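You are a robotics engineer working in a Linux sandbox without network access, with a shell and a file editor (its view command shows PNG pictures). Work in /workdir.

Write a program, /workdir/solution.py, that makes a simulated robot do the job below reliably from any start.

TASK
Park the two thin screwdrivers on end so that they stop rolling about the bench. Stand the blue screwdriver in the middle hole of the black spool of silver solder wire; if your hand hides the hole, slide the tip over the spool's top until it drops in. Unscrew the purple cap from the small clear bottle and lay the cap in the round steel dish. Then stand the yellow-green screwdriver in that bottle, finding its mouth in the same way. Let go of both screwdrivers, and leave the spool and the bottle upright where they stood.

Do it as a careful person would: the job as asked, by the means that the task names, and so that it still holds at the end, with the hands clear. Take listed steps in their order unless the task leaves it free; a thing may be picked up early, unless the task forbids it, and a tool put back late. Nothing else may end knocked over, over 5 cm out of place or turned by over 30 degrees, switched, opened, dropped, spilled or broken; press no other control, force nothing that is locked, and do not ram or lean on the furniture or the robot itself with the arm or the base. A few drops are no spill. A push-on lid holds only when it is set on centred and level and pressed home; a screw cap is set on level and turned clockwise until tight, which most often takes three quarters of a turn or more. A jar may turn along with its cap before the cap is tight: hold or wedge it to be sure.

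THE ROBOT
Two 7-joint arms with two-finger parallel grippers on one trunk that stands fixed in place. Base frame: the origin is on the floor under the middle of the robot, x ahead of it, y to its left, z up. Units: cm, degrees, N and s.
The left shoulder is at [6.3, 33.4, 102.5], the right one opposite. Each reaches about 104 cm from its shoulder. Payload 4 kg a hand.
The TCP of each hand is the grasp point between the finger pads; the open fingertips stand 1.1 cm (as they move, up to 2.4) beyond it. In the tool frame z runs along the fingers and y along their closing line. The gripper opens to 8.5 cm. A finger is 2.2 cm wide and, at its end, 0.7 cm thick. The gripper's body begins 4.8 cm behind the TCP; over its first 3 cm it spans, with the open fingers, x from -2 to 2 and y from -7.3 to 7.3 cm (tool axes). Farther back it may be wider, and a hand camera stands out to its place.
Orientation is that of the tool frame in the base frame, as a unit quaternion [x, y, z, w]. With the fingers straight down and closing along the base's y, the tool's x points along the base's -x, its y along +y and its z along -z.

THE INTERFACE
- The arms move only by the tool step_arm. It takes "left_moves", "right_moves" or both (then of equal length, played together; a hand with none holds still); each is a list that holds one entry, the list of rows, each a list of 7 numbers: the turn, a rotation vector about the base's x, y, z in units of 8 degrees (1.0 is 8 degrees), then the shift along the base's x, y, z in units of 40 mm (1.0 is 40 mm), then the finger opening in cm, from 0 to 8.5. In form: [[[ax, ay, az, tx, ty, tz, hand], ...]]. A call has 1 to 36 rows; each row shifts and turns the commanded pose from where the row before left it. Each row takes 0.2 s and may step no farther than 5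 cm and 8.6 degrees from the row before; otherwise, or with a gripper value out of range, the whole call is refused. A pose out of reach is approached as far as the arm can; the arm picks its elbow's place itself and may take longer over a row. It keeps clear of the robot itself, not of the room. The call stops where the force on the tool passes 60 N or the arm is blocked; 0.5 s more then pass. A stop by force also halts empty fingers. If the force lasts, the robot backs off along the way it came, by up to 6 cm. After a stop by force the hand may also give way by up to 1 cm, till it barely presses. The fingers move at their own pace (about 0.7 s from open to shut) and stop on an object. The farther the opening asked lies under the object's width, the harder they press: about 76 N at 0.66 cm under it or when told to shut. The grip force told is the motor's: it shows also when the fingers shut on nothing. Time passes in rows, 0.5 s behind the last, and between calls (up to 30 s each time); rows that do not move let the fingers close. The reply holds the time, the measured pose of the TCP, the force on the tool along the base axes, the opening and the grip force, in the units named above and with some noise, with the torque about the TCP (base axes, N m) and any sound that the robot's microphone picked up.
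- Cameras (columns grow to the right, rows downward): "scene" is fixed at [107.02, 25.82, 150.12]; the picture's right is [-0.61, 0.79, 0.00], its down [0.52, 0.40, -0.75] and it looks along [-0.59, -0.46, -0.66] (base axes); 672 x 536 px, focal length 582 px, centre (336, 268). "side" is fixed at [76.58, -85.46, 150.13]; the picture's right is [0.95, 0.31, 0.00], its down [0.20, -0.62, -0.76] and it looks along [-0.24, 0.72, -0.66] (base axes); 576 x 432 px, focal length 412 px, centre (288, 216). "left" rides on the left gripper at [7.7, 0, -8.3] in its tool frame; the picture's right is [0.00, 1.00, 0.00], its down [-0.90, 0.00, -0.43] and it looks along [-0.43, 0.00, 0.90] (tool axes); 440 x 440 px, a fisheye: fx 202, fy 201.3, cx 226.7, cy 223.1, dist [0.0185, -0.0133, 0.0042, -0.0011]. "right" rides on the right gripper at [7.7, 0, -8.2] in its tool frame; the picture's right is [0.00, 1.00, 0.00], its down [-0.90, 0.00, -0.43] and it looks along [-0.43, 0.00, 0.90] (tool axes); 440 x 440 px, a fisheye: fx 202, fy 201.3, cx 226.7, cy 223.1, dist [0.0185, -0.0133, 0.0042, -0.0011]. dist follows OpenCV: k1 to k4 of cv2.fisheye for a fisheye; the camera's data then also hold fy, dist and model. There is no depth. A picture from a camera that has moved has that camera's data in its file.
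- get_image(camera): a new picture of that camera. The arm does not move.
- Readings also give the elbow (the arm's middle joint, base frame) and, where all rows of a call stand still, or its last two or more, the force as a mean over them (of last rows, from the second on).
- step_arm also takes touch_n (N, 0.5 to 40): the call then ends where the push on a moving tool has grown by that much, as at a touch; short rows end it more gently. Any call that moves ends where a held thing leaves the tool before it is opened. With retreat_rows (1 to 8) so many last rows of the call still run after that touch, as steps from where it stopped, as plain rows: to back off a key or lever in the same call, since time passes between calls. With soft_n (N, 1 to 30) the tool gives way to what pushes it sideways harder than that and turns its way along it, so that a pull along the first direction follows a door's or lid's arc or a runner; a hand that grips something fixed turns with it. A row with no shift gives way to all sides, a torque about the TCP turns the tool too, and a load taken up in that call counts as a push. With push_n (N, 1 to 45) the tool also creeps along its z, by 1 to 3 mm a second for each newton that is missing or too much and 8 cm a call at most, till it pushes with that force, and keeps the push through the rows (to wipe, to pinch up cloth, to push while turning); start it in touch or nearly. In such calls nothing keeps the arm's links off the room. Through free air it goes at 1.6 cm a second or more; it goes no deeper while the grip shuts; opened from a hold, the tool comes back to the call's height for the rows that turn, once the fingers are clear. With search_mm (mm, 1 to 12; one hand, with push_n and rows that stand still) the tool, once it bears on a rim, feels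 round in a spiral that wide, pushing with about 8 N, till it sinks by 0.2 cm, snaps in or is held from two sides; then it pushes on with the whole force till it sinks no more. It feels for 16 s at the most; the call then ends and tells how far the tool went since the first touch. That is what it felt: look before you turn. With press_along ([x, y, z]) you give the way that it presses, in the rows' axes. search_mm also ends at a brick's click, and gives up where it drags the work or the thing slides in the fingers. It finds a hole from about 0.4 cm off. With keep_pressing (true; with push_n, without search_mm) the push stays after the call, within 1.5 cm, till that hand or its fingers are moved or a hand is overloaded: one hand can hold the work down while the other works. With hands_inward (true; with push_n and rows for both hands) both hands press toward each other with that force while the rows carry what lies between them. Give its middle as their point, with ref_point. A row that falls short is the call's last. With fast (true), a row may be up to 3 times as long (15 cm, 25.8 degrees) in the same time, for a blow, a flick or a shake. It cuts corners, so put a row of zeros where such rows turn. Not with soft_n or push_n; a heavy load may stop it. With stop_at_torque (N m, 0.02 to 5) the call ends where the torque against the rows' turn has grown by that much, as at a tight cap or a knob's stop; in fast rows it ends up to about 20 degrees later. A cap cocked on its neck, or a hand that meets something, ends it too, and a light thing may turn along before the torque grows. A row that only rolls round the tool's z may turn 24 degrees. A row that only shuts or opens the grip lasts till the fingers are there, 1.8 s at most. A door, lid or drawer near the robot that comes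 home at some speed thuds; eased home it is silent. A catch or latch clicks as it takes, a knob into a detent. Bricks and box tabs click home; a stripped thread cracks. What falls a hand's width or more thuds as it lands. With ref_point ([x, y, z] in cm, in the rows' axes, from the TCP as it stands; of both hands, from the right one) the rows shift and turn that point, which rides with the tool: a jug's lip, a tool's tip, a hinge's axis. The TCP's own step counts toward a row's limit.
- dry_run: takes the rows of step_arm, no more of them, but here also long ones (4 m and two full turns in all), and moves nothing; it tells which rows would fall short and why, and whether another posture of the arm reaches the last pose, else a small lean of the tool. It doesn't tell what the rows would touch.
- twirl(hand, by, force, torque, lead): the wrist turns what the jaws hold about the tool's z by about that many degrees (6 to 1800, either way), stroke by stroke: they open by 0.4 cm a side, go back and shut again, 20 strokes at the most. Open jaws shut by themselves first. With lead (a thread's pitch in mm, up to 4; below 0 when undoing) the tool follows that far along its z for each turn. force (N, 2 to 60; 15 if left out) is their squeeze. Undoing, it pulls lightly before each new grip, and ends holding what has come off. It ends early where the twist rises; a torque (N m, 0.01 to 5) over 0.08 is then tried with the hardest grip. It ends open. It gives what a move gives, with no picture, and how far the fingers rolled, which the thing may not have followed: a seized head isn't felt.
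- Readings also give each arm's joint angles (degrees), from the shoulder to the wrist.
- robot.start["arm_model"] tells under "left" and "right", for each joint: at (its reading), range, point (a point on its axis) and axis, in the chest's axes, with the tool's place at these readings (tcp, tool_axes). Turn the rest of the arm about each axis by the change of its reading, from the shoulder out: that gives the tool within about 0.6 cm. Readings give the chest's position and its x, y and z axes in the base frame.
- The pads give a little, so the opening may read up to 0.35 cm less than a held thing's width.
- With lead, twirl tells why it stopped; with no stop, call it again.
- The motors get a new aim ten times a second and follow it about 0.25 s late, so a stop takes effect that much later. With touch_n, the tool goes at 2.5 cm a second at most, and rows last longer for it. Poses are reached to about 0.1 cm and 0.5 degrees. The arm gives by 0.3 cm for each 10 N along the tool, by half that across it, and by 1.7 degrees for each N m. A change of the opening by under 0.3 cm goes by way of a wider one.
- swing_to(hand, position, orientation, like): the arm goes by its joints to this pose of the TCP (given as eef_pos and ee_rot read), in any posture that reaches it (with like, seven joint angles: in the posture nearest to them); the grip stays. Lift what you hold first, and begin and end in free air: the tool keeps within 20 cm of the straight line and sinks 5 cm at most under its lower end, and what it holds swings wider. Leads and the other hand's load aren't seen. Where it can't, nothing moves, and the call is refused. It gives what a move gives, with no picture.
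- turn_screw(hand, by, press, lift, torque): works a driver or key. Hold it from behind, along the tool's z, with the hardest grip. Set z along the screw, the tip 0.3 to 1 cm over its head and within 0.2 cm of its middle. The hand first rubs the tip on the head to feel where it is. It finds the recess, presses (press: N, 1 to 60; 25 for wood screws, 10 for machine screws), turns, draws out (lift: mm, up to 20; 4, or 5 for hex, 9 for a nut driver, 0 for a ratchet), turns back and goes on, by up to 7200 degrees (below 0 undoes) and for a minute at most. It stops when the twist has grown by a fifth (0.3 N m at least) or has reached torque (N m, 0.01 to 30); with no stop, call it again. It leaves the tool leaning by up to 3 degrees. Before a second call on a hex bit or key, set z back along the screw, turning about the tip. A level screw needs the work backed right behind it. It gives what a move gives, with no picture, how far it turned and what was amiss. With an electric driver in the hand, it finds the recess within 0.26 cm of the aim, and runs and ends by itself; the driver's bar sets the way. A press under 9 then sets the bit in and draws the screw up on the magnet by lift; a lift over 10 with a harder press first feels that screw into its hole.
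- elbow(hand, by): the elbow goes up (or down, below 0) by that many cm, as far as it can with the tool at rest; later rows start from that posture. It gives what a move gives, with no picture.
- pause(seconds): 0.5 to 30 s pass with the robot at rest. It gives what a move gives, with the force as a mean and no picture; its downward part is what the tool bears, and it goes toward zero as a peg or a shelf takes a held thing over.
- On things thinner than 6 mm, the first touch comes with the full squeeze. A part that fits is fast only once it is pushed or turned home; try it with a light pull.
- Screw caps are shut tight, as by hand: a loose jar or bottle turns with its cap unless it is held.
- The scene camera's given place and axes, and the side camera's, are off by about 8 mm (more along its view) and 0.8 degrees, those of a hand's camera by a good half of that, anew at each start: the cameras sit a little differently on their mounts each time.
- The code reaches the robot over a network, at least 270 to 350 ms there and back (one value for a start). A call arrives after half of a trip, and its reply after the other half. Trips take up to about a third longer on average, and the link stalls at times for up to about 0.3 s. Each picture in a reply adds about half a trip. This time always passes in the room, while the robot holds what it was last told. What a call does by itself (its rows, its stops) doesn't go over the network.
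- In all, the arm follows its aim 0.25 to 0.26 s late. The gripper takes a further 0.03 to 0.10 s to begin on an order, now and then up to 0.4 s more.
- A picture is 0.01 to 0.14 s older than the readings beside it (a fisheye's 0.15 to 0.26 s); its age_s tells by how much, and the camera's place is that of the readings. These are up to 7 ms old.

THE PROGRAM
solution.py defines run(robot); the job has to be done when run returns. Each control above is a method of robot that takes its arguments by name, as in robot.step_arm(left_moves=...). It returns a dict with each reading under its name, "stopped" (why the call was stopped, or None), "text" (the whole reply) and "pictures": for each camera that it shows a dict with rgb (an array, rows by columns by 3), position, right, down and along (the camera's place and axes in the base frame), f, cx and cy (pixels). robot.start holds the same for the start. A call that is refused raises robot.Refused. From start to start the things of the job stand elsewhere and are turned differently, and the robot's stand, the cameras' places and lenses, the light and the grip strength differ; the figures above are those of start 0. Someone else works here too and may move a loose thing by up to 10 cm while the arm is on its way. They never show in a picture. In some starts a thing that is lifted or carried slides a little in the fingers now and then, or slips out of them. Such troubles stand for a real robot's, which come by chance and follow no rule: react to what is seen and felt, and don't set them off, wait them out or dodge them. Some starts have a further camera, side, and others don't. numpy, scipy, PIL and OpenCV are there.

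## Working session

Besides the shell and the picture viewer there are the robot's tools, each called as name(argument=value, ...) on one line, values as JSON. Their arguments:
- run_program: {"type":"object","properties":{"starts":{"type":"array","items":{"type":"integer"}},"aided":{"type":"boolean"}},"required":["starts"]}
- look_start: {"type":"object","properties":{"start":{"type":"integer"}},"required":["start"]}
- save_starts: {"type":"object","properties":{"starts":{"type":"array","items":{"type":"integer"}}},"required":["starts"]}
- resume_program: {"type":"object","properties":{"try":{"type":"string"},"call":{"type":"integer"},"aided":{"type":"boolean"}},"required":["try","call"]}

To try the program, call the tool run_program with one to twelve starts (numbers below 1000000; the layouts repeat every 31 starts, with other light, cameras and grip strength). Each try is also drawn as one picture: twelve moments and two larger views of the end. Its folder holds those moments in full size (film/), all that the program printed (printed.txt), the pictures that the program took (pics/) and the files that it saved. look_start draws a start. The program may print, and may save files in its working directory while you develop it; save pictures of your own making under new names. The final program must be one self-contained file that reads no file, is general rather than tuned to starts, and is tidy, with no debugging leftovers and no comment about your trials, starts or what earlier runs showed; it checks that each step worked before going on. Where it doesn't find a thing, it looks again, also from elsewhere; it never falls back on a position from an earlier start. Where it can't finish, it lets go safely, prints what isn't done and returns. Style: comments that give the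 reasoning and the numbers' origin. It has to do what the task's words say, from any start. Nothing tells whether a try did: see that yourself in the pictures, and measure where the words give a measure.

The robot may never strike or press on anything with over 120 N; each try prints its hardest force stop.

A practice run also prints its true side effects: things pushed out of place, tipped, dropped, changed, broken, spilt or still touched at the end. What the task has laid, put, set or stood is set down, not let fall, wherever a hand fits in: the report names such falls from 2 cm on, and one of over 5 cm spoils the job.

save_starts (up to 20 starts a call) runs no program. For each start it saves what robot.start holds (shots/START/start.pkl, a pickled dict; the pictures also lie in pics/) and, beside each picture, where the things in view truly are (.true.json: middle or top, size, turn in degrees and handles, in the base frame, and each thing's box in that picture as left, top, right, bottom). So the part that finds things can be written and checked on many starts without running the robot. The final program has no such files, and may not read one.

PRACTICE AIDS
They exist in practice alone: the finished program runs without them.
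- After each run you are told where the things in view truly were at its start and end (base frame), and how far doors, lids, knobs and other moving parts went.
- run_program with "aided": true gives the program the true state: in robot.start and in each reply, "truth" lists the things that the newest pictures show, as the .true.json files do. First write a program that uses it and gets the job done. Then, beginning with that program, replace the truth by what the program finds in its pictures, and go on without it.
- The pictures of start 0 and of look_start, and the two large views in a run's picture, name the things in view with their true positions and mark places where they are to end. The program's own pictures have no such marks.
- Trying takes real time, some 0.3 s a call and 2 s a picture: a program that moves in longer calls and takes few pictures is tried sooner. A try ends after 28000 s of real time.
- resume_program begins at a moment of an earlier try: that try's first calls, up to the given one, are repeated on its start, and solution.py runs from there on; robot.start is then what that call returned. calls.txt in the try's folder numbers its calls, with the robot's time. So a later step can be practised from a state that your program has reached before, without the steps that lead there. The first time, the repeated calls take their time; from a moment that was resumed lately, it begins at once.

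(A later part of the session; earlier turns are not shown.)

run_program(starts=[32,33,36], aided=true)

```text
start 32: the program ran to its end; ended at 570 s after 335 calls; force stops 0; side effects: none; picture: runs/007_start32/film.png
truly, at the start (base frame, cm): blue screwdriver middle [67.4, -21.1, 78.5], turned 8.0 degrees; solder spool middle [82.2, -10.6, 79.4], turned 6.0 degrees; small clear bottle middle [81.6, -25.1, 83.6], turned 0.0 degrees; steel parts dish middle [82.5, -46.9, 80.1], turned -42.0 degrees; green screwdriver middle [71.6, -7.9, 78.4], turned 148.0 degrees
truly, at the end (base frame, cm): blue screwdriver middle [84.1, -12.2, 83.3], turned -107.0 degrees; solder spool middle [82.2, -10.6, 79.4], turned 6.0 degrees; small clear bottle middle [81.6, -24.9, 83.6], turned 1.0 degrees; steel parts dish middle [82.5, -46.9, 80.1], turned -42.0 degrees; green screwdriver middle [81.3, -24.5, 85.1], turned -128.0 degrees; lid middle [82.9, -46.9, 79.3], turned -114.0 degrees
truly, parts that move: charger switch turns from -9 (shut) to 9 (open) degrees: -9 at the start, -9 to -9 on the way, -9 at the end; top bench drawer unit drawer slides from 0 (shut) to 273 (open) mm: 0 at the start, 0 to 0 on the way, 0 at the end; heater knob turns from 0 (shut) to 120 (open) degrees: 0 at the start, 0 to 0 on the way, 0 at the end
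Setback: the fingers missed the blue screwdriver.
Setback: the right hand did not get to its pose: out of reach.
Done: both screwdrivers stand and the cap lies in the dish.
calls 335 pics 110 cpu 33

start 33: the program ran to its end; ended at 466 s after 292 calls; force stops 0; side effects: none; picture: runs/007_start33/film.png
truly, at the start (base frame, cm): blue screwdriver middle [79.2, -4.7, 78.5], turned -50.0 degrees; solder spool middle [71.7, 18.9, 79.4], turned 29.0 degrees; small clear bottle middle [73.5, -19.5, 83.6], turned 180.0 degrees; steel parts dish middle [67.9, -39.3, 80.1], turned -23.0 degrees; green screwdriver middle [61.8, 0.4, 78.4], turned 83.0 degrees; lid middle [73.5, -19.5, 88.6], turned 180.0 degrees
truly, at the end (base frame, cm): blue screwdriver middle [73.1, 19.6, 83.1], turned -42.0 degrees; solder spool middle [71.7, 18.9, 79.4], turned 28.0 degrees; small clear bottle middle [73.2, -19.3, 83.6], turned -179.0 degrees; steel parts dish middle [67.9, -39.3, 80.1], turned -23.0 degrees; green screwdriver middle [73.1, -19.0, 85.1], turned -28.0 degrees; lid middle [68.0, -39.3, 79.3], turned 169.0 degrees; charging cable middle [93.6, 25.7, 78.2]
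truly, parts that move: charger switch turns from -9 (shut) to 9 (open) degrees: -9 at the start, -9 to -9 on the way, -9 at the end
Setback: the fingers missed the yellow-green screwdriver.
Done: both screwdrivers stand and the cap lies in the dish.
calls 292 pics 110 cpu 31

start 36: the program ran to its end; ended at 172 s after 114 calls; force stops 0; side effects: none; picture: runs/007_start36/film.png
truly, at the start (base frame, cm): blue screwdriver middle [75.3, 12.3, 78.5], turned 95.0 degrees; solder spool middle [74.8, -10.5, 79.4], turned -11.0 degrees; small clear bottle middle [81.7, -19.6, 83.6], turned 77.0 degrees; steel parts dish middle [68.6, -35.4, 80.1], turned 132.0 degrees; green screwdriver middle [77.7, -4.0, 78.4], turned -76.0 degrees
truly, at the end (base frame, cm): blue screwdriver middle [73.5, -11.4, 83.1], turned -35.0 degrees; solder spool middle [74.8, -10.5, 79.4], turned -11.0 degrees; small clear bottle middle [81.7, -19.6, 83.6], turned 77.0 degrees; steel parts dish middle [68.6, -35.4, 80.1], turned 132.0 degrees; green screwdriver middle [77.7, -4.0, 78.4], turned -76.0 degrees; lid middle [81.7, -19.6, 88.6], turned 77.0 degrees; charging cable middle [93.6, 30.6, 78.2]
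truly, parts that move: charger switch turns from -9 (shut) to 9 (open) degrees: -9 at the start, -9 to -9 on the way, -9 at the end
Setback: the two hands can't get at the bottle together.
Setback: the two hands can't get at the bottle together.
Setback: the two hands can't get at the bottle together.
Setback: the two hands can't get at the bottle together.
Setback: the two hands can't get at the bottle together.
Setback: the two hands can't get at the bottle together.
Setback: the two hands can't get at the bottle together.
Setback: the two hands can't get at the bottle together.
Not done: unscrew the cap; lay the cap in the dish; stand the yellow-green screwdriver in the bottle.
calls 114 pics 66 cpu 19
```

```bash
cd /workdir && for s in 32 33; do echo == $s; grep -v "   find" runs/007_start$s/trace.txt | grep -B7 "Setback" | cut -c1-230; grep -E "BIGF|find_held|calibrate" runs/007_start$s/trace.txt | cut -c1-200; done; grep -A16 ">> let_go" runs/007_start32/trace.txt | head -24 | cut -c1-150
```

```text
== 32
[46]   step_ l 4 4.0 t 78.1 [66.92, -17.12, 81.24] F [-0.3, 1.0, -0.6] g 3.21 q [23, 70, -28, 41, 3, 52, 52]  
[47]   step_ l 17 2.5 t 82.0 [66.87, -17.15, 80.56] F [0.2, -0.1, 1.1] g 3.21 q [23, 70, -28, 42, 3, 51, 53]  stopped in row 15 (left hand): the force on the tool changed by as much as was asked
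[48]   step_ l 2  t 83.2 [66.95, -17.11, 80.75] F [0.4, -0.5, 0.5] g 3.21 q [22, 70, -28, 43, 3, 50, 53]  
[49]   step_ l 1  t 84.5 [66.96, -17.11, 80.74] F [0.12, -0.04, -0.08] g 1.59 q [22, 70, -28, 43, 3, 50, 53]  
[50]   step_ l 1  t 85.8 [66.96, -17.11, 80.75] F [-0.06, -0.12, 0.11] g 0.0 q [22, 70, -28, 43, 3, 50, 53]  
[51]   step_ l 1  t 87.3 [66.96, -17.11, 80.75] F [-0.01, 0.09, -0.14] g 3.19 q [22, 70, -28, 43, 3, 50, 53]  
[52]   step_ l 6  t 89.3 [66.91, -17.15, 85.76] F [0.4, 0.2, 0.6] g 3.19 q [23, 67, -28, 40, 2, 56, 51]  
[52] PRINT Setback: the fingers missed the blue screwdriver.
--
[188]   step_ r 1  t 312.3 [81.02, -25.66, 91.07] F [0.04, -0.34, -0.17] g 4.61 q [-4, 62, -13, 34, -4, 71, 50]  
[189]   step_ r 7  t 314.5 [80.8, -24.31, 91.06] F [1.6, -2.2, 0.0] g 4.63 q [10, 54, 6, 50, -3, 56, -6]  
[190]   step_ r 1  t 315.8 [80.75, -24.19, 91.09] F [0.33, -0.58, -0.26] g 5.45 q [10, 54, 6, 50, -3, 56, -6]  
[191]   step_ r 7  t 318.0 [80.75, -24.18, 94.11] F [-0.9, 0.2, -0.2] g 5.45 q [10, 52, 6, 47, -3, 61, -6]  
[192]   step_ l 1  t 319.7 [80.58, -24.77, 84.73] F [0.12, -0.03, 0.13] g 5.41 q [65, 96, 69, 36, 44, 24, -125]  
[193]   step_ l 1  t 321.0 [80.58, -24.77, 84.73] F [-0.17, -0.07, -0.17] g 7.51 q [65, 96, 69, 36, 44, 24, -125]  
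[194]   step_ l 7  t 323.4 [73.67, -23.78, 85.14] F [-0.3, 0.4, -0.6] g 7.51 q [79, 98, 77, 57, 44, 16, -135]  
[194] PRINT Setback: the right hand did not get to its pose: out of reach.
[28]    calibrate (78.00 0.04) 2.1s
[87]    find_held (0.44 ([-3.06 -0.    1.07] [0.92 0.   0.38])) 0.1s
[167]   step_ r 4  t 273.9 [81.15, -25.38, 91.29] F [5.1, -5.1, -6.0] g 3.53 q [-3, 62, -12, 32, -5, 74, 50] BIGF 9 
[304]    find_held (0.62 ([ 1.63 -0.    2.04] [-0.98 -0.    0.19])) 0.1s
== 33
[220]   step_ r 4 4.0 t 351.0 [56.49, 1.1, 81.28] F [0.2, -0.7, -0.9] g 3.21 q [22, 53, -31, 76, 40, 55, 108]  
[221]   step_ r 18 2.5 t 355.1 [56.52, 1.17, 80.48] F [0.3, -0.8, 0.1] g 3.21 q [22, 54, -31, 76, 40, 54, 108]  stopped in row 16 (right hand): the force on the tool changed by as much as was asked
[222]   step_ r 2  t 356.4 [56.47, 0.95, 80.68] F [0.4, -0.5, -0.7] g 3.21 q [22, 53, -31, 77, 40, 54, 108]  
[223]   step_ r 1  t 357.6 [56.48, 0.95, 80.69] F [-0.1, -0.2, 0.02] g 1.42 q [21, 53, -31, 77, 40, 53, 108]  
[224]   step_ r 1  t 358.9 [56.48, 0.95, 80.69] F [0.14, -0.1, 0.01] g 0.01 q [21, 53, -31, 77, 40, 53, 108]  
[225]   step_ r 1  t 360.3 [56.48, 0.95, 80.69] F [0.03, -0.38, 0.05] g 3.21 q [21, 53, -31, 77, 40, 53, 108]  
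[226]   step_ r 6  t 362.4 [56.46, 0.89, 85.69] F [-0.3, 0.2, 0.0] g 3.21 q [20, 50, -33, 75, 38, 59, 111]  
[226] PRINT Setback: the fingers missed the yellow-green screwdriver.
[28]    calibrate (78.00 0.03) 2.4s
[97]    find_held (0.36 ([2.76 0.   1.28] [-0.97 -0.    0.22])) 0.1s
[261]    find_held (0.63 ([1.49 0.   1.9 ] [-0.98 -0.    0.19])) 0.1s
[90] >> let_go 
[91]   step_ r 1  t 149.7 [80.68, -9.15, 87.54] F [0.3, -0.3, 0.0] g 1.0 q [43, 73, 14, 47, 62, 64, 68]  
[92]     TRUTH blue screwdriver [82.3, -10.5, 83.7] -> [84.1, -12.2, 83.3] -107.0 58
[92]   step_ r 1  t 151.3 [80.69, -9.14, 87.58] F [0.05, 0.2, -0.32] g 1.44 q [43, 73, 14, 47, 62, 64, 68]  
[93]   step_ r 6  t 153.4 [81.18, -8.54, 87.6] F [-0.1, -0.4, 0.4] g 1.44 q [43, 74, 14, 44, 61, 65, 70]  
[94]   step_ r 1  t 154.7 [81.18, -8.54, 87.6] F [-0.24, -0.11, 0.01] g 1.95 q [43, 74, 14, 44, 61, 65, 70]  
[95]   step_ r 1  t 156.0 [81.18, -8.54, 87.59] F [0.06, 0.13, -0.06] g 2.4 q [43, 74, 14, 44, 61, 65, 70]  
[96]   step_ r 1  t 157.3 [81.18, -8.54, 87.59] F [-0.11, 0.2, -0.12] g 3.03 q [43, 74, 14, 44, 61, 65, 70]  
[97]   step_ r 10  t 160.1 [82.07, -7.42, 87.54] F [-0.2, -0.2, -0.2] g 3.03 q [42, 77, 13, 37, 60, 67, 74]  
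[98]   step_ r 1  t 161.4 [82.08, -7.43, 87.62] F [-0.07, -0.03, 0.0] g 3.64 q [42, 77, 13, 37, 60, 67, 74]  
[99]   step_ r 1  t 162.6 [82.07, -7.43, 87.51] F [0.04, -0.21, 0.02] g 4.26 q [42, 77, 13, 37, 60, 67, 74]  
[100]   step_ r 1  t 163.9 [82.07, -7.43, 87.53] F [-0.12, -0.2, 0.02] g 5.06 q [42, 77, 13, 37, 60, 67, 74]  
[101]   step_ r 11  t 167.0 [77.17, -3.18, 90.4] F [-0.1, 0.2, -0.3] g 5.06 q [48, 73, 13, 42, 60, 72, 72]  
[105]   pics 42 (le ri sc si) let_go
[105]    find blue near (0.62 ([ 86.65 -13.9   87.95] [-0.44  0.33 -0.84]) True)
[105] >> survey 
[107]   step_ l 11  t 173.6 [59.06, 29.96, 106.47] F [-0.1, -0.1, 0.7] g 8.48 q [-6, 11, -8, 98, -5, 40, 12]  
--
[308] >> let_go 
[309]   step_ r 1  t 535.3 [79.94, -23.53, 90.66] F [1.0, 0.0, -0.5] g 0.75 q [57, 78, 59, 77, 44, 31, -123]  
[310]     TRUTH green screwdriver [81.7, -25.0, 85.3] -> [82.0, -25.4, 85.1] -130.0 86
[310]   step_ r 1  t 536.5 [79.94, -23.54, 90.71] F [-0.06, -0.31, 0.19] g 1.24 q [57, 78, 59, 77, 44, 31, -123]  
[311]     TRUTH small clear bottle [81.7, -25.0, 83.6] -> [81.6, -25.0, 84.2] 2.0 0
[311]   step_ r 3  t 538.2 [79.92, -23.56, 91.32] F [-0.6, 0.1, -0.3] g 1.24 q [57, 77, 59, 77, 44, 31, -122]  
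```

View /workdir/runs/007_start36/film.png

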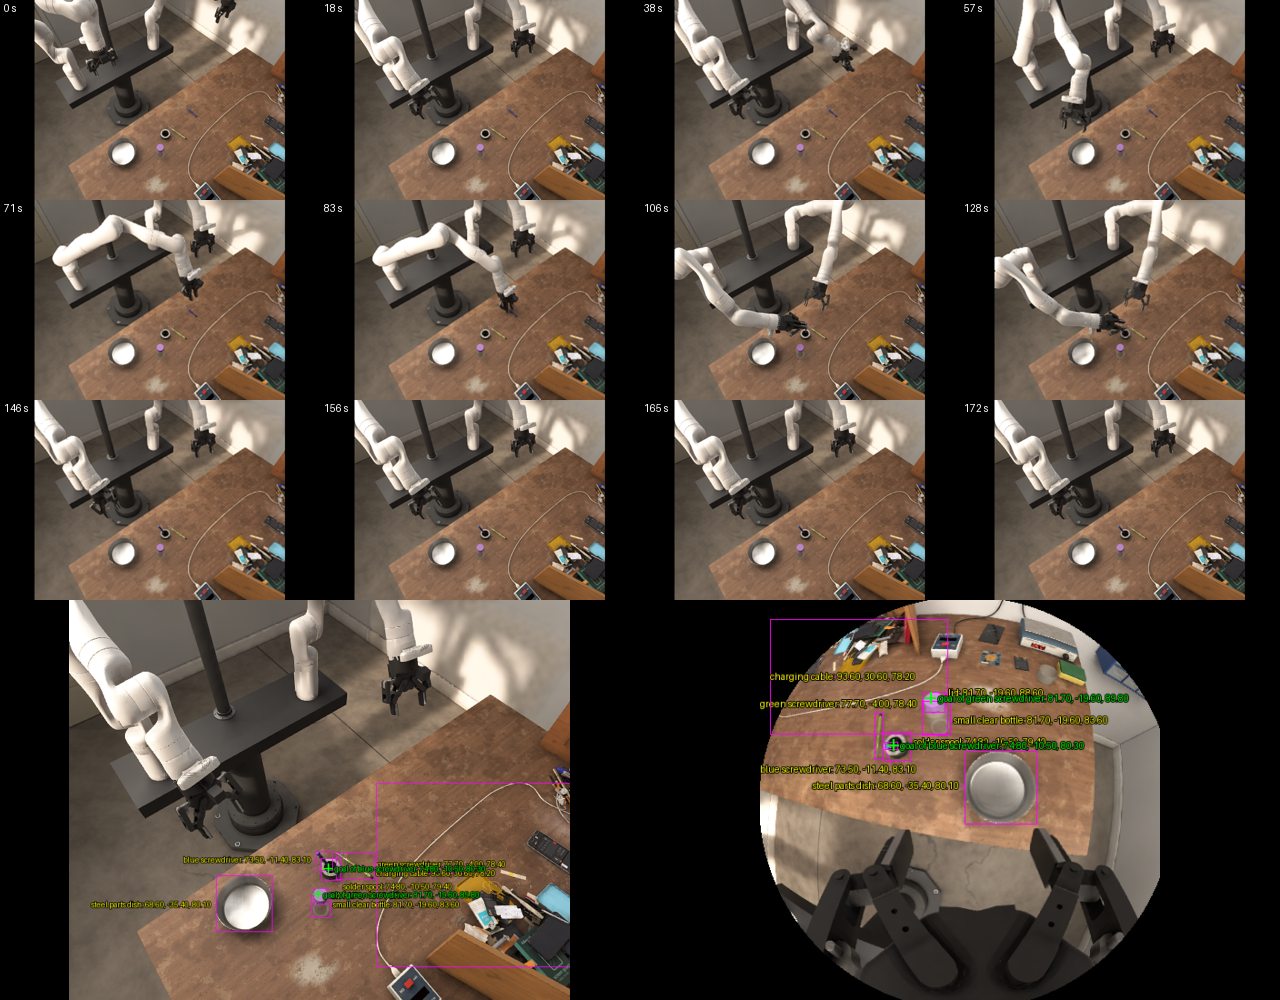

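```bash
cd /workdir && wc -l src/*.py dev/*.py && cat src/10_head.py src/15_things.py src/20_arm.py
```

```text
    95 src/10_head.py
    26 src/15_things.py
   252 src/20_arm.py
   218 src/30_camera.py
   252 src/40_see.py
   347 src/50_plan.py
   151 src/60_body.py
   544 src/70_job.py
    87 dev/aided1.py
    57 dev/base.py
    19 dev/cam.py
    12 dev/crop.py
    26 dev/lib.py
    14 dev/mont.py
    26 dev/plantest.py
    13 dev/seetest.py
    32 dev/seetest2.py
    13 dev/show.py
     8 dev/sub.py
    69 dev/trace.py
  2261 total
"""Park two screwdrivers on end: the blue one in the solder spool, the yellow-green one in the bottle.

Plan
  1. Calibrate all cameras against each other on the grain of the bench, which also gives its height.
  2. Pick the blue screwdriver up by the end of its handle, turn it upright, measure it in the hand
     with the other hand's camera and lower it into the spool's middle hole until it stands.
  3. Hold the bottle with one hand, unscrew the cap in strokes with the other, lay the cap in the dish.
  4. Stand the yellow-green screwdriver in the bottle as in 2.
Everything is looked at again just before it is touched, since it may have been moved, and each step
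is checked in new pictures before the next one begins.

Units are cm, degrees and N, in the base frame unless tool axes are named.
"""
import itertools
from collections import Counter, namedtuple

import cv2
import numpy as np
from scipy.optimize import least_squares
from scipy.spatial.transform import Rotation

HANDS = ("left", "right")
OTHER = {"left": "right", "right": "left"}
UP = np.array([0.0, 0.0, 1.0])


class Setback(Exception):
    """A step did not work out; the caller looks again and tries anew."""


# ---------------------------------------------------------------------------------------- geometry

def unit(v):
    v = np.asarray(v, float)
    return v / np.maximum(np.linalg.norm(v, axis=-1, keepdims=True), 1e-12)


def norm(v):
    return np.linalg.norm(v, axis=-1)


def axis_turn(axis, degrees):
    """Rotation matrices about the x (0), y (1) or z (2) axis, for one angle or an array of them."""
    angle = np.radians(np.asarray(degrees, float))
    i, j = (axis + 1) % 3, (axis + 2) % 3
    m = np.zeros(angle.shape + (3, 3))
    m[..., axis, axis] = 1.0
    m[..., i, i] = m[..., j, j] = np.cos(angle)
    m[..., j, i] = np.sin(angle)
    m[..., i, j] = -np.sin(angle)
    return m


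def rot_x(degrees):
    return axis_turn(0, degrees)


def rot_y(degrees):
    return axis_turn(1, degrees)


def rot_z(degrees):
    return axis_turn(2, degrees)


def turn_between(r_from, r_to):
    """The rotation vector, in degrees, that takes one orientation to another."""
    return Rotation.from_matrix(r_to @ np.swapaxes(r_from, -1, -2)).as_rotvec(degrees=True)


def turned(rotvec):
    return Rotation.from_rotvec(rotvec, degrees=True).as_matrix()


def heading(v):
    return float(np.degrees(np.arctan2(v[1], v[0])))


def level(degrees):
    return rot_z(degrees)[..., 0]


def at_height(points, z):
    xy = np.asarray(points, float)[..., :2]
    return np.concatenate([xy, np.full_like(xy[..., :1], z)], -1)


def combinations(*choices):
    """Every combination of the choices, one row for each kind of choice."""
    return np.array(list(itertools.product(*choices)), float).T


def angle_between(a, b):
    return float(np.degrees(np.arccos(np.clip(unit(a) @ unit(b), -1.0, 1.0))))


# -------------------------------------------------------------------------------------- the things
# Sizes of the parts, as listed for them or measured in calibrated close-ups.

# `colour_span` is the coloured part of the handle, `dark_end` the end of its dark part and `grip_at`
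# the place for the pads, all counted from the butt. The yellow-green one stands only 2.7 cm out of
# the bottle, so it is held very high.
Driver = namedtuple("Driver", "name colour length radius colour_span dark_end grip_at holder")
BLUE = Driver("blue screwdriver", "blue", 11.1, 0.52, (0.0, 8.1), 8.1, 2.2, "spool")
GREEN = Driver("yellow-green screwdriver", "green", 13.4, 0.40, (1.2, 10.3), 1.2, 1.6, "bottle")

SPOOL_RADIUS, SPOOL_RING_INSIDE, SPOOL_HOLE, SPOOL_HEIGHT = 2.7, 1.8, 0.75, 2.9
BOTTLE_RADIUS, BOTTLE_SHOULDER, BOTTLE_NECK, BOTTLE_MOUTH, BOTTLE_HEIGHT = 2.4, 8.3, 1.55, 1.3, 11.2
CAP_RADIUS, CAP_HEIGHT, CAP_TOP = 1.8, 1.9, 11.5
COLLAR_RADIUS, COLLAR_HEIGHT = 1.65, 9.1  # the purple tamper ring, which stays on the bottle
DISH_RADIUS, DISH_FLOOR_RADIUS, DISH_HEIGHT = 7.4, 5.5, 4.3
HOLDER_HEIGHT = {"spool": SPOOL_HEIGHT, "bottle": BOTTLE_HEIGHT}
HOLDER_BORE = {"spool": SPOOL_HOLE, "bottle": BOTTLE_MOUTH}
HOLDER_INSIDE = {"spool": SPOOL_HOLE, "bottle": 2.0}
HOLDER_FLOOR = {"spool": 0.0, "bottle": 0.5}  # the spool's hole goes right through

# What the hands can reach at bench height; things are searched for here.
WORK_X, WORK_Y = (38.0, 100.0), (-76.0, 54.0)

Rod = namedtuple("Rod", "butt axis")  # a screwdriver's pose; the axis points at its tip


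# ------------------------------------------------------------------------------- the arms and hands

class Pose(namedtuple("Pose", "p r")):
    """Place and axes of a TCP; both may carry a leading axis for many poses at once."""

    def points(self, local):
        return self.p[..., None, :] + np.asarray(local, float) @ np.swapaxes(self.r, -1, -2)

    def point(self, local):
        return self.p + self.r @ np.asarray(local, float)

    def shifted(self, by):
        return Pose(self.p + by, self.r)

    def backed(self, distance):
        return Pose(self.p - distance * self.r[..., 2], self.r)

    def swung(self, turn, pivot):
        return Pose(pivot + turn @ (self.p - pivot), turn @ self.r)

    def pick(self, index):
        return Pose(self.p[index], self.r[index])


def joined(poses):
    """One path from single poses and paths."""
    return Pose(np.concatenate([pose.p.reshape(-1, 3) for pose in poses]),
                np.concatenate([pose.r.reshape(-1, 3, 3) for pose in poses]))


def paced(path, step, turn):
    """The same path in even steps of at most `step` cm and `turn` degrees."""
    turns = turn_between(path.r[:-1], path.r[1:])
    shifts = np.diff(path.p, axis=0)
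    effort = np.append(0, np.cumsum(np.maximum(norm(shifts) / step, norm(turns) / turn) + 1e-6))
    at = np.interp(np.linspace(0, effort[-1], int(np.ceil(effort[-1])) + 1), effort, np.arange(len(effort)))
    leg = np.minimum(at.astype(int), len(turns) - 1)
    share = (at - leg)[:, None]
    return Pose(path.p[leg] + share * shifts[leg], turned(share * turns[leg]) @ path.r[leg])


def pose_with(r, local, world):
    """The pose with axes r that puts a point given in tool axes at a point of the room."""
    return Pose(world - (r @ np.asarray(local, float)[..., None])[..., 0], r)


HALF_TURN = np.diag([-1.0, -1.0, 1.0])
CAMERA_IN_TOOL = np.array([7.7, 0.0, -8.25])
CAMERA_AXES_IN_TOOL = np.array([[0, 1, 0], [-0.9026, 0, -0.4304], [-0.4304, 0, 0.9026]]).T
OPEN = 8.5
FINGER_HALF_WIDTH, FINGER_THICKNESS = 1.1, 0.7


def leaning(azimuth, lean, spin=0.0, roll=0.0):
    """Tool axes for fingers that point down, then `lean` toward `azimuth`.

    With spin 0 they close level and the camera is on the upper side, with 180 on the lower side.
    `roll` tips the whole hand about the level line along the azimuth.
    """
    return rot_z(azimuth) @ rot_x(roll) @ rot_y(180 - np.asarray(lean)) @ HALF_TURN @ rot_z(spin)


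def fingertip_reach(gap):
    """The fingers swing on 5.7 cm links: their tips stand 1.1 cm beyond the TCP when open, 2.4 shut."""
    return np.sqrt(5.7 ** 2 - (gap / 2 - 0.6) ** 2) - 3.3


def gripper_boxes(gap):
    """Corners of the parts that the hand's own camera sees, in tool axes, about 0.2 cm oversize."""
    tip, half = fingertip_reach(gap), gap / 2
    boxes = [list(itertools.product((-2.2, 2.2), (-4, 0, 4), (-6.5, -4.6)))]
    for side in (-1, 1):
        inner = side * (half - 0.15)
        boxes.append(list(itertools.product((-1.3, 1.3), (inner, side * (half + 1.5)), (tip - 4, tip + 0.2))))
        boxes.append(list(itertools.product((-2, 2), (inner, side * (half + 3.2)), [tip - 3.7]))
                     + list(itertools.product((-2.2, 2.2), (side * 0.5, side * 7.3), [-6.2])))
    return [np.array(box, float) for box in boxes]


def hand_balls(gap):
    """The hand as balls (x, y, z, radius) in tool axes, from the data sheet and pictures of it.

    The first FINGER_BALLS of them are the fingers.
    """
    tip, half = fingertip_reach(gap), gap / 2
    fingers = [(0, side * (half + 0.55), tip - back, 1.15) for back in (0.9, 2.6) for side in (-1, 1)]
    links = [ball for side in (-1, 1)
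             for ball in ((0, side * (half + 1.5), tip - 5.4, 1.9), (0, side * 4.7, -6.9, 2.3))]
    camera = [(8.0, 0, -9.5, 2.1), (5.0, 0, -11.3, 1.5), (5.9, 2.5, -14.4, 2.5), (5.9, -2.5, -14.4, 2.5)]
    body = [(0, 0, -7.4, 2.6), (-3.8, 0, -9.2, 2.2), (-3.8, 0, -10.8, 2.2)]
    wrist = [(0, 0, z, 4.1) for z in (-12.0, -15.5, -19.0, -23.0)] + [(0, 0, z, 5.0) for z in (-27.0, -31.0)]
    return np.array(fingers + links + camera + body + wrist, float)


FINGER_BALLS = 4


class Arm:
    """An arm's geometry.

    Reach is judged with the elbow straight up (joint 3 at zero), which has a closed-form inverse.
    The controller lets the elbow swing, which adds freedom; `elbows` tells where it takes it.
    """

    def __init__(self, model, chest):
        self.model = model
        joints = self.joint_points = np.array([*model["point"], model["tcp"]]) + chest
        self.side = np.sign(joints[0, 1] - chest[1])  # the right arm is the left one's mirror image
        self.shoulder = at_height(joints[0], joints[1, 2])
        self.upper, self.fore, self.hand = norm(joints[3::2] - joints[1:-1:2])
        self.limits = np.array(model["range"])[:, 1]
        self.stretch = self.upper + self.fore - 0.5  # keeps the elbow bent by 13 degrees

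    def chain(self, angles):
        """The joints' points (with the TCP last), their axes and the tool's axes at these joint angles."""
        own_axes = unit(self.model["axis"])
        turn, points, axes = np.eye(3), [self.joint_points[0]], []
        for axis, link, own_turn in zip(own_axes, np.diff(self.joint_points, axis=0),
                                        turned(own_axes * (angles - self.model["at"])[:, None])):
            axes.append(turn @ axis)
            turn = turn @ own_turn
            points.append(points[-1] + turn @ link)
        return np.array(points), np.array(axes), turn @ np.array(self.model["tool_axes"]).T

    def elbows(self, angles, path):
        """The elbow's way as the tool follows a path with the least turning of the joints."""
        elbows = []
        points, axes, tool = self.chain(angles)
        for p, r in zip(*path):
            # Metres and radians weigh the same; a little damping gets it through stretched postures.
            jacobian = np.vstack([np.cross(axes, points[-1] - points[:-1]).T / 100, axes.T])
            miss = np.append((p - points[-1]) / 100, np.radians(turn_between(tool, r)))
            angles = angles + np.degrees(jacobian.T @ np.linalg.solve(jacobian @ jacobian.T + 1e-4 * np.eye(6), miss))
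            points, axes, tool = self.chain(angles)
            elbows.append(points[3])
        return np.array(elbows)

    def wrist(self, pose):
        return pose.p - self.hand * pose.r[..., 2]

    def _upper_arm(self, wrist):
        """Heading, shoulder pitch and elbow bend that bring the wrist to a point."""
        w = wrist - self.shoulder
        d = norm(w)
        bend = np.arccos(np.clip((d * d - self.upper ** 2 - self.fore ** 2) / (2 * self.upper * self.fore), -1, 1))
        pitch = np.arccos(w[..., 2] / d) - np.arctan2(self.fore * np.sin(bend), self.upper + self.fore * np.cos(bend))
        return np.degrees(np.arctan2(w[..., 1], w[..., 0])), np.degrees(pitch), np.degrees(bend)

    def forearm_axes(self, wrist):
        yaw, pitch, bend = self._upper_arm(wrist)
        return rot_z(yaw) @ rot_y(pitch + bend)

    def tool_axes(self, wrist, wrist_joints):
        a, b, c = np.moveaxis(wrist_joints, -1, 0)
        return self.forearm_axes(wrist) @ rot_z(self.side * a) @ rot_y(b) @ rot_z(self.side * c) @ HALF_TURN

    def joints(self, pose):
        wrist = self.wrist(pose)
        yaw, pitch, bend = self._upper_arm(wrist)
        m = np.swapaxes(self.forearm_axes(wrist), -1, -2) @ pose.r @ HALF_TURN
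        return np.stack([-self.side * yaw, pitch, 0 * yaw, bend,
                         self.side * np.degrees(np.arctan2(m[..., 1, 2], m[..., 0, 2])),
                         np.degrees(np.arccos(np.clip(m[..., 2, 2], -1, 1))),
                         self.side * np.degrees(np.arctan2(m[..., 2, 1], -m[..., 2, 0]))], -1)

    def slack(self, pose):
        """How far a pose lies inside the arm's range, in cm of stretch or tens of degrees.

        The wrist stays bent by 20 degrees or more, since it flips over when it goes straight.
        """
        q = np.abs(self.joints(pose))
        to_limits = (self.limits - 5 - q).min(-1)
        return np.minimum(self.stretch - norm(self.wrist(pose) - self.shoulder),
                          np.minimum(to_limits, q[..., 5] - 20) / 10)

    def drawn_in(self, pose):
        """Shift poses toward the shoulder as far as needed for the arm to reach them."""
        w = self.wrist(pose) - self.shoulder
        return pose.shifted(-unit(w) * np.maximum(norm(w) - self.stretch + 0.05, 0)[..., None])

    def balls(self, pose, gap, load=None, elbow=None):
        """Centres and radii of the balls that cover the hand, its load, the forearm and upper arm."""
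        local = hand_balls(gap) if load is None else np.vstack([hand_balls(gap), load])
        wrist = self.wrist(pose)
        if elbow is None:
            elbow = wrist - self.fore * self.forearm_axes(wrist)[..., 2]
        limb = [wrist + share * (elbow - wrist) for share in (0.2, 0.4, 0.6, 0.8, 1.0)]
        limb += [elbow + share * (self.shoulder - elbow) for share in (0.2, 0.4)]
        centres = np.concatenate([pose.points(local[:, :3]), np.stack(limb, -2)], -2)
        return centres, np.append(local[:, 3], [5, 5.5, 6, 7, 8, 7, 7])


def rod_in_room(pose, held):
    return Rod(pose.point(held.butt), pose.r @ held.axis)


def rod_balls(driver, held):
    return np.array([[*(held.butt + along * held.axis), 0.5] for along in np.linspace(0.5, driver.length - 0.5, 9)])


def pooled(ball_sets):
    return tuple(np.concatenate(part) for part in zip(*ball_sets))


def ball_gap(a, b):
    """The least distance between two sets of balls; the first may hold many poses."""
    return (norm(a[0][..., :, None, :] - b[0]) - a[1][:, None] - b[1]).min((-1, -2))


class Room:
    """What must not be hit: the bench, and the things on it as posts (x, y, radius, top).

    `whim` is how many points the planners may take off at random, so that a retry goes another way.
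    """

    def __init__(self, bench, things, whim=0.0):
        self.bench, self.things, self.whim = bench, dict(things), whim
        posts = [(0.0, 0.0, 8.0, 200.0)]  # the robot's mast
        for name, place in self.things.items():
            posts += self._posts(name, place)
        self.posts = np.array(posts)

    def without(self, *names):
        return Room(self.bench, {name: place for name, place in self.things.items() if name not in names}, self.whim)

    def _posts(self, name, place):
        if isinstance(name, Driver):
            points = place.butt + np.linspace(0.3, name.length, 10)[:, None] * place.axis
            return [(x, y, 0.7, z + 0.6) for x, y, z in points]
        if name == "dish":
            return [(*(place + radius * level(a))[:2], 0.5, self.bench + height) for a in range(0, 360, 15)
                    for radius, height in ((DISH_RADIUS - 0.2, DISH_HEIGHT), (DISH_RADIUS - 1.1, DISH_HEIGHT / 2))]
        if name == "bottle":
            return [(*place[:2], BOTTLE_RADIUS, self.bench + 9.0), (*place[:2], CAP_RADIUS, self.bench + CAP_TOP)]
        if name == "cap":
            return [(*place[:2], 2.1, self.bench + 2 * CAP_RADIUS)]  # it may lie on its side
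        return [(*place[:2], SPOOL_RADIUS, self.bench + SPOOL_HEIGHT)]

    def distance(self, points):
        """From points to the nearest post."""
        aside = np.hypot(points[..., None, 0] - self.posts[:, 0], points[..., None, 1] - self.posts[:, 1])
        aside -= self.posts[:, 2]
        above = points[..., None, 2] - self.posts[:, 3]
        outside = np.hypot(np.maximum(aside, 0), np.maximum(above, 0))
        return (outside + np.minimum(np.maximum(aside, above), 0)).min(-1)

    def clearance(self, balls, fingers_on_bench=False):
        centres, radii = balls
        floor = (centres[..., 2] - radii - self.bench)[..., FINGER_BALLS * fingers_on_bench:]
        return np.minimum((self.distance(centres) - radii).min(-1), floor.min(-1))
```

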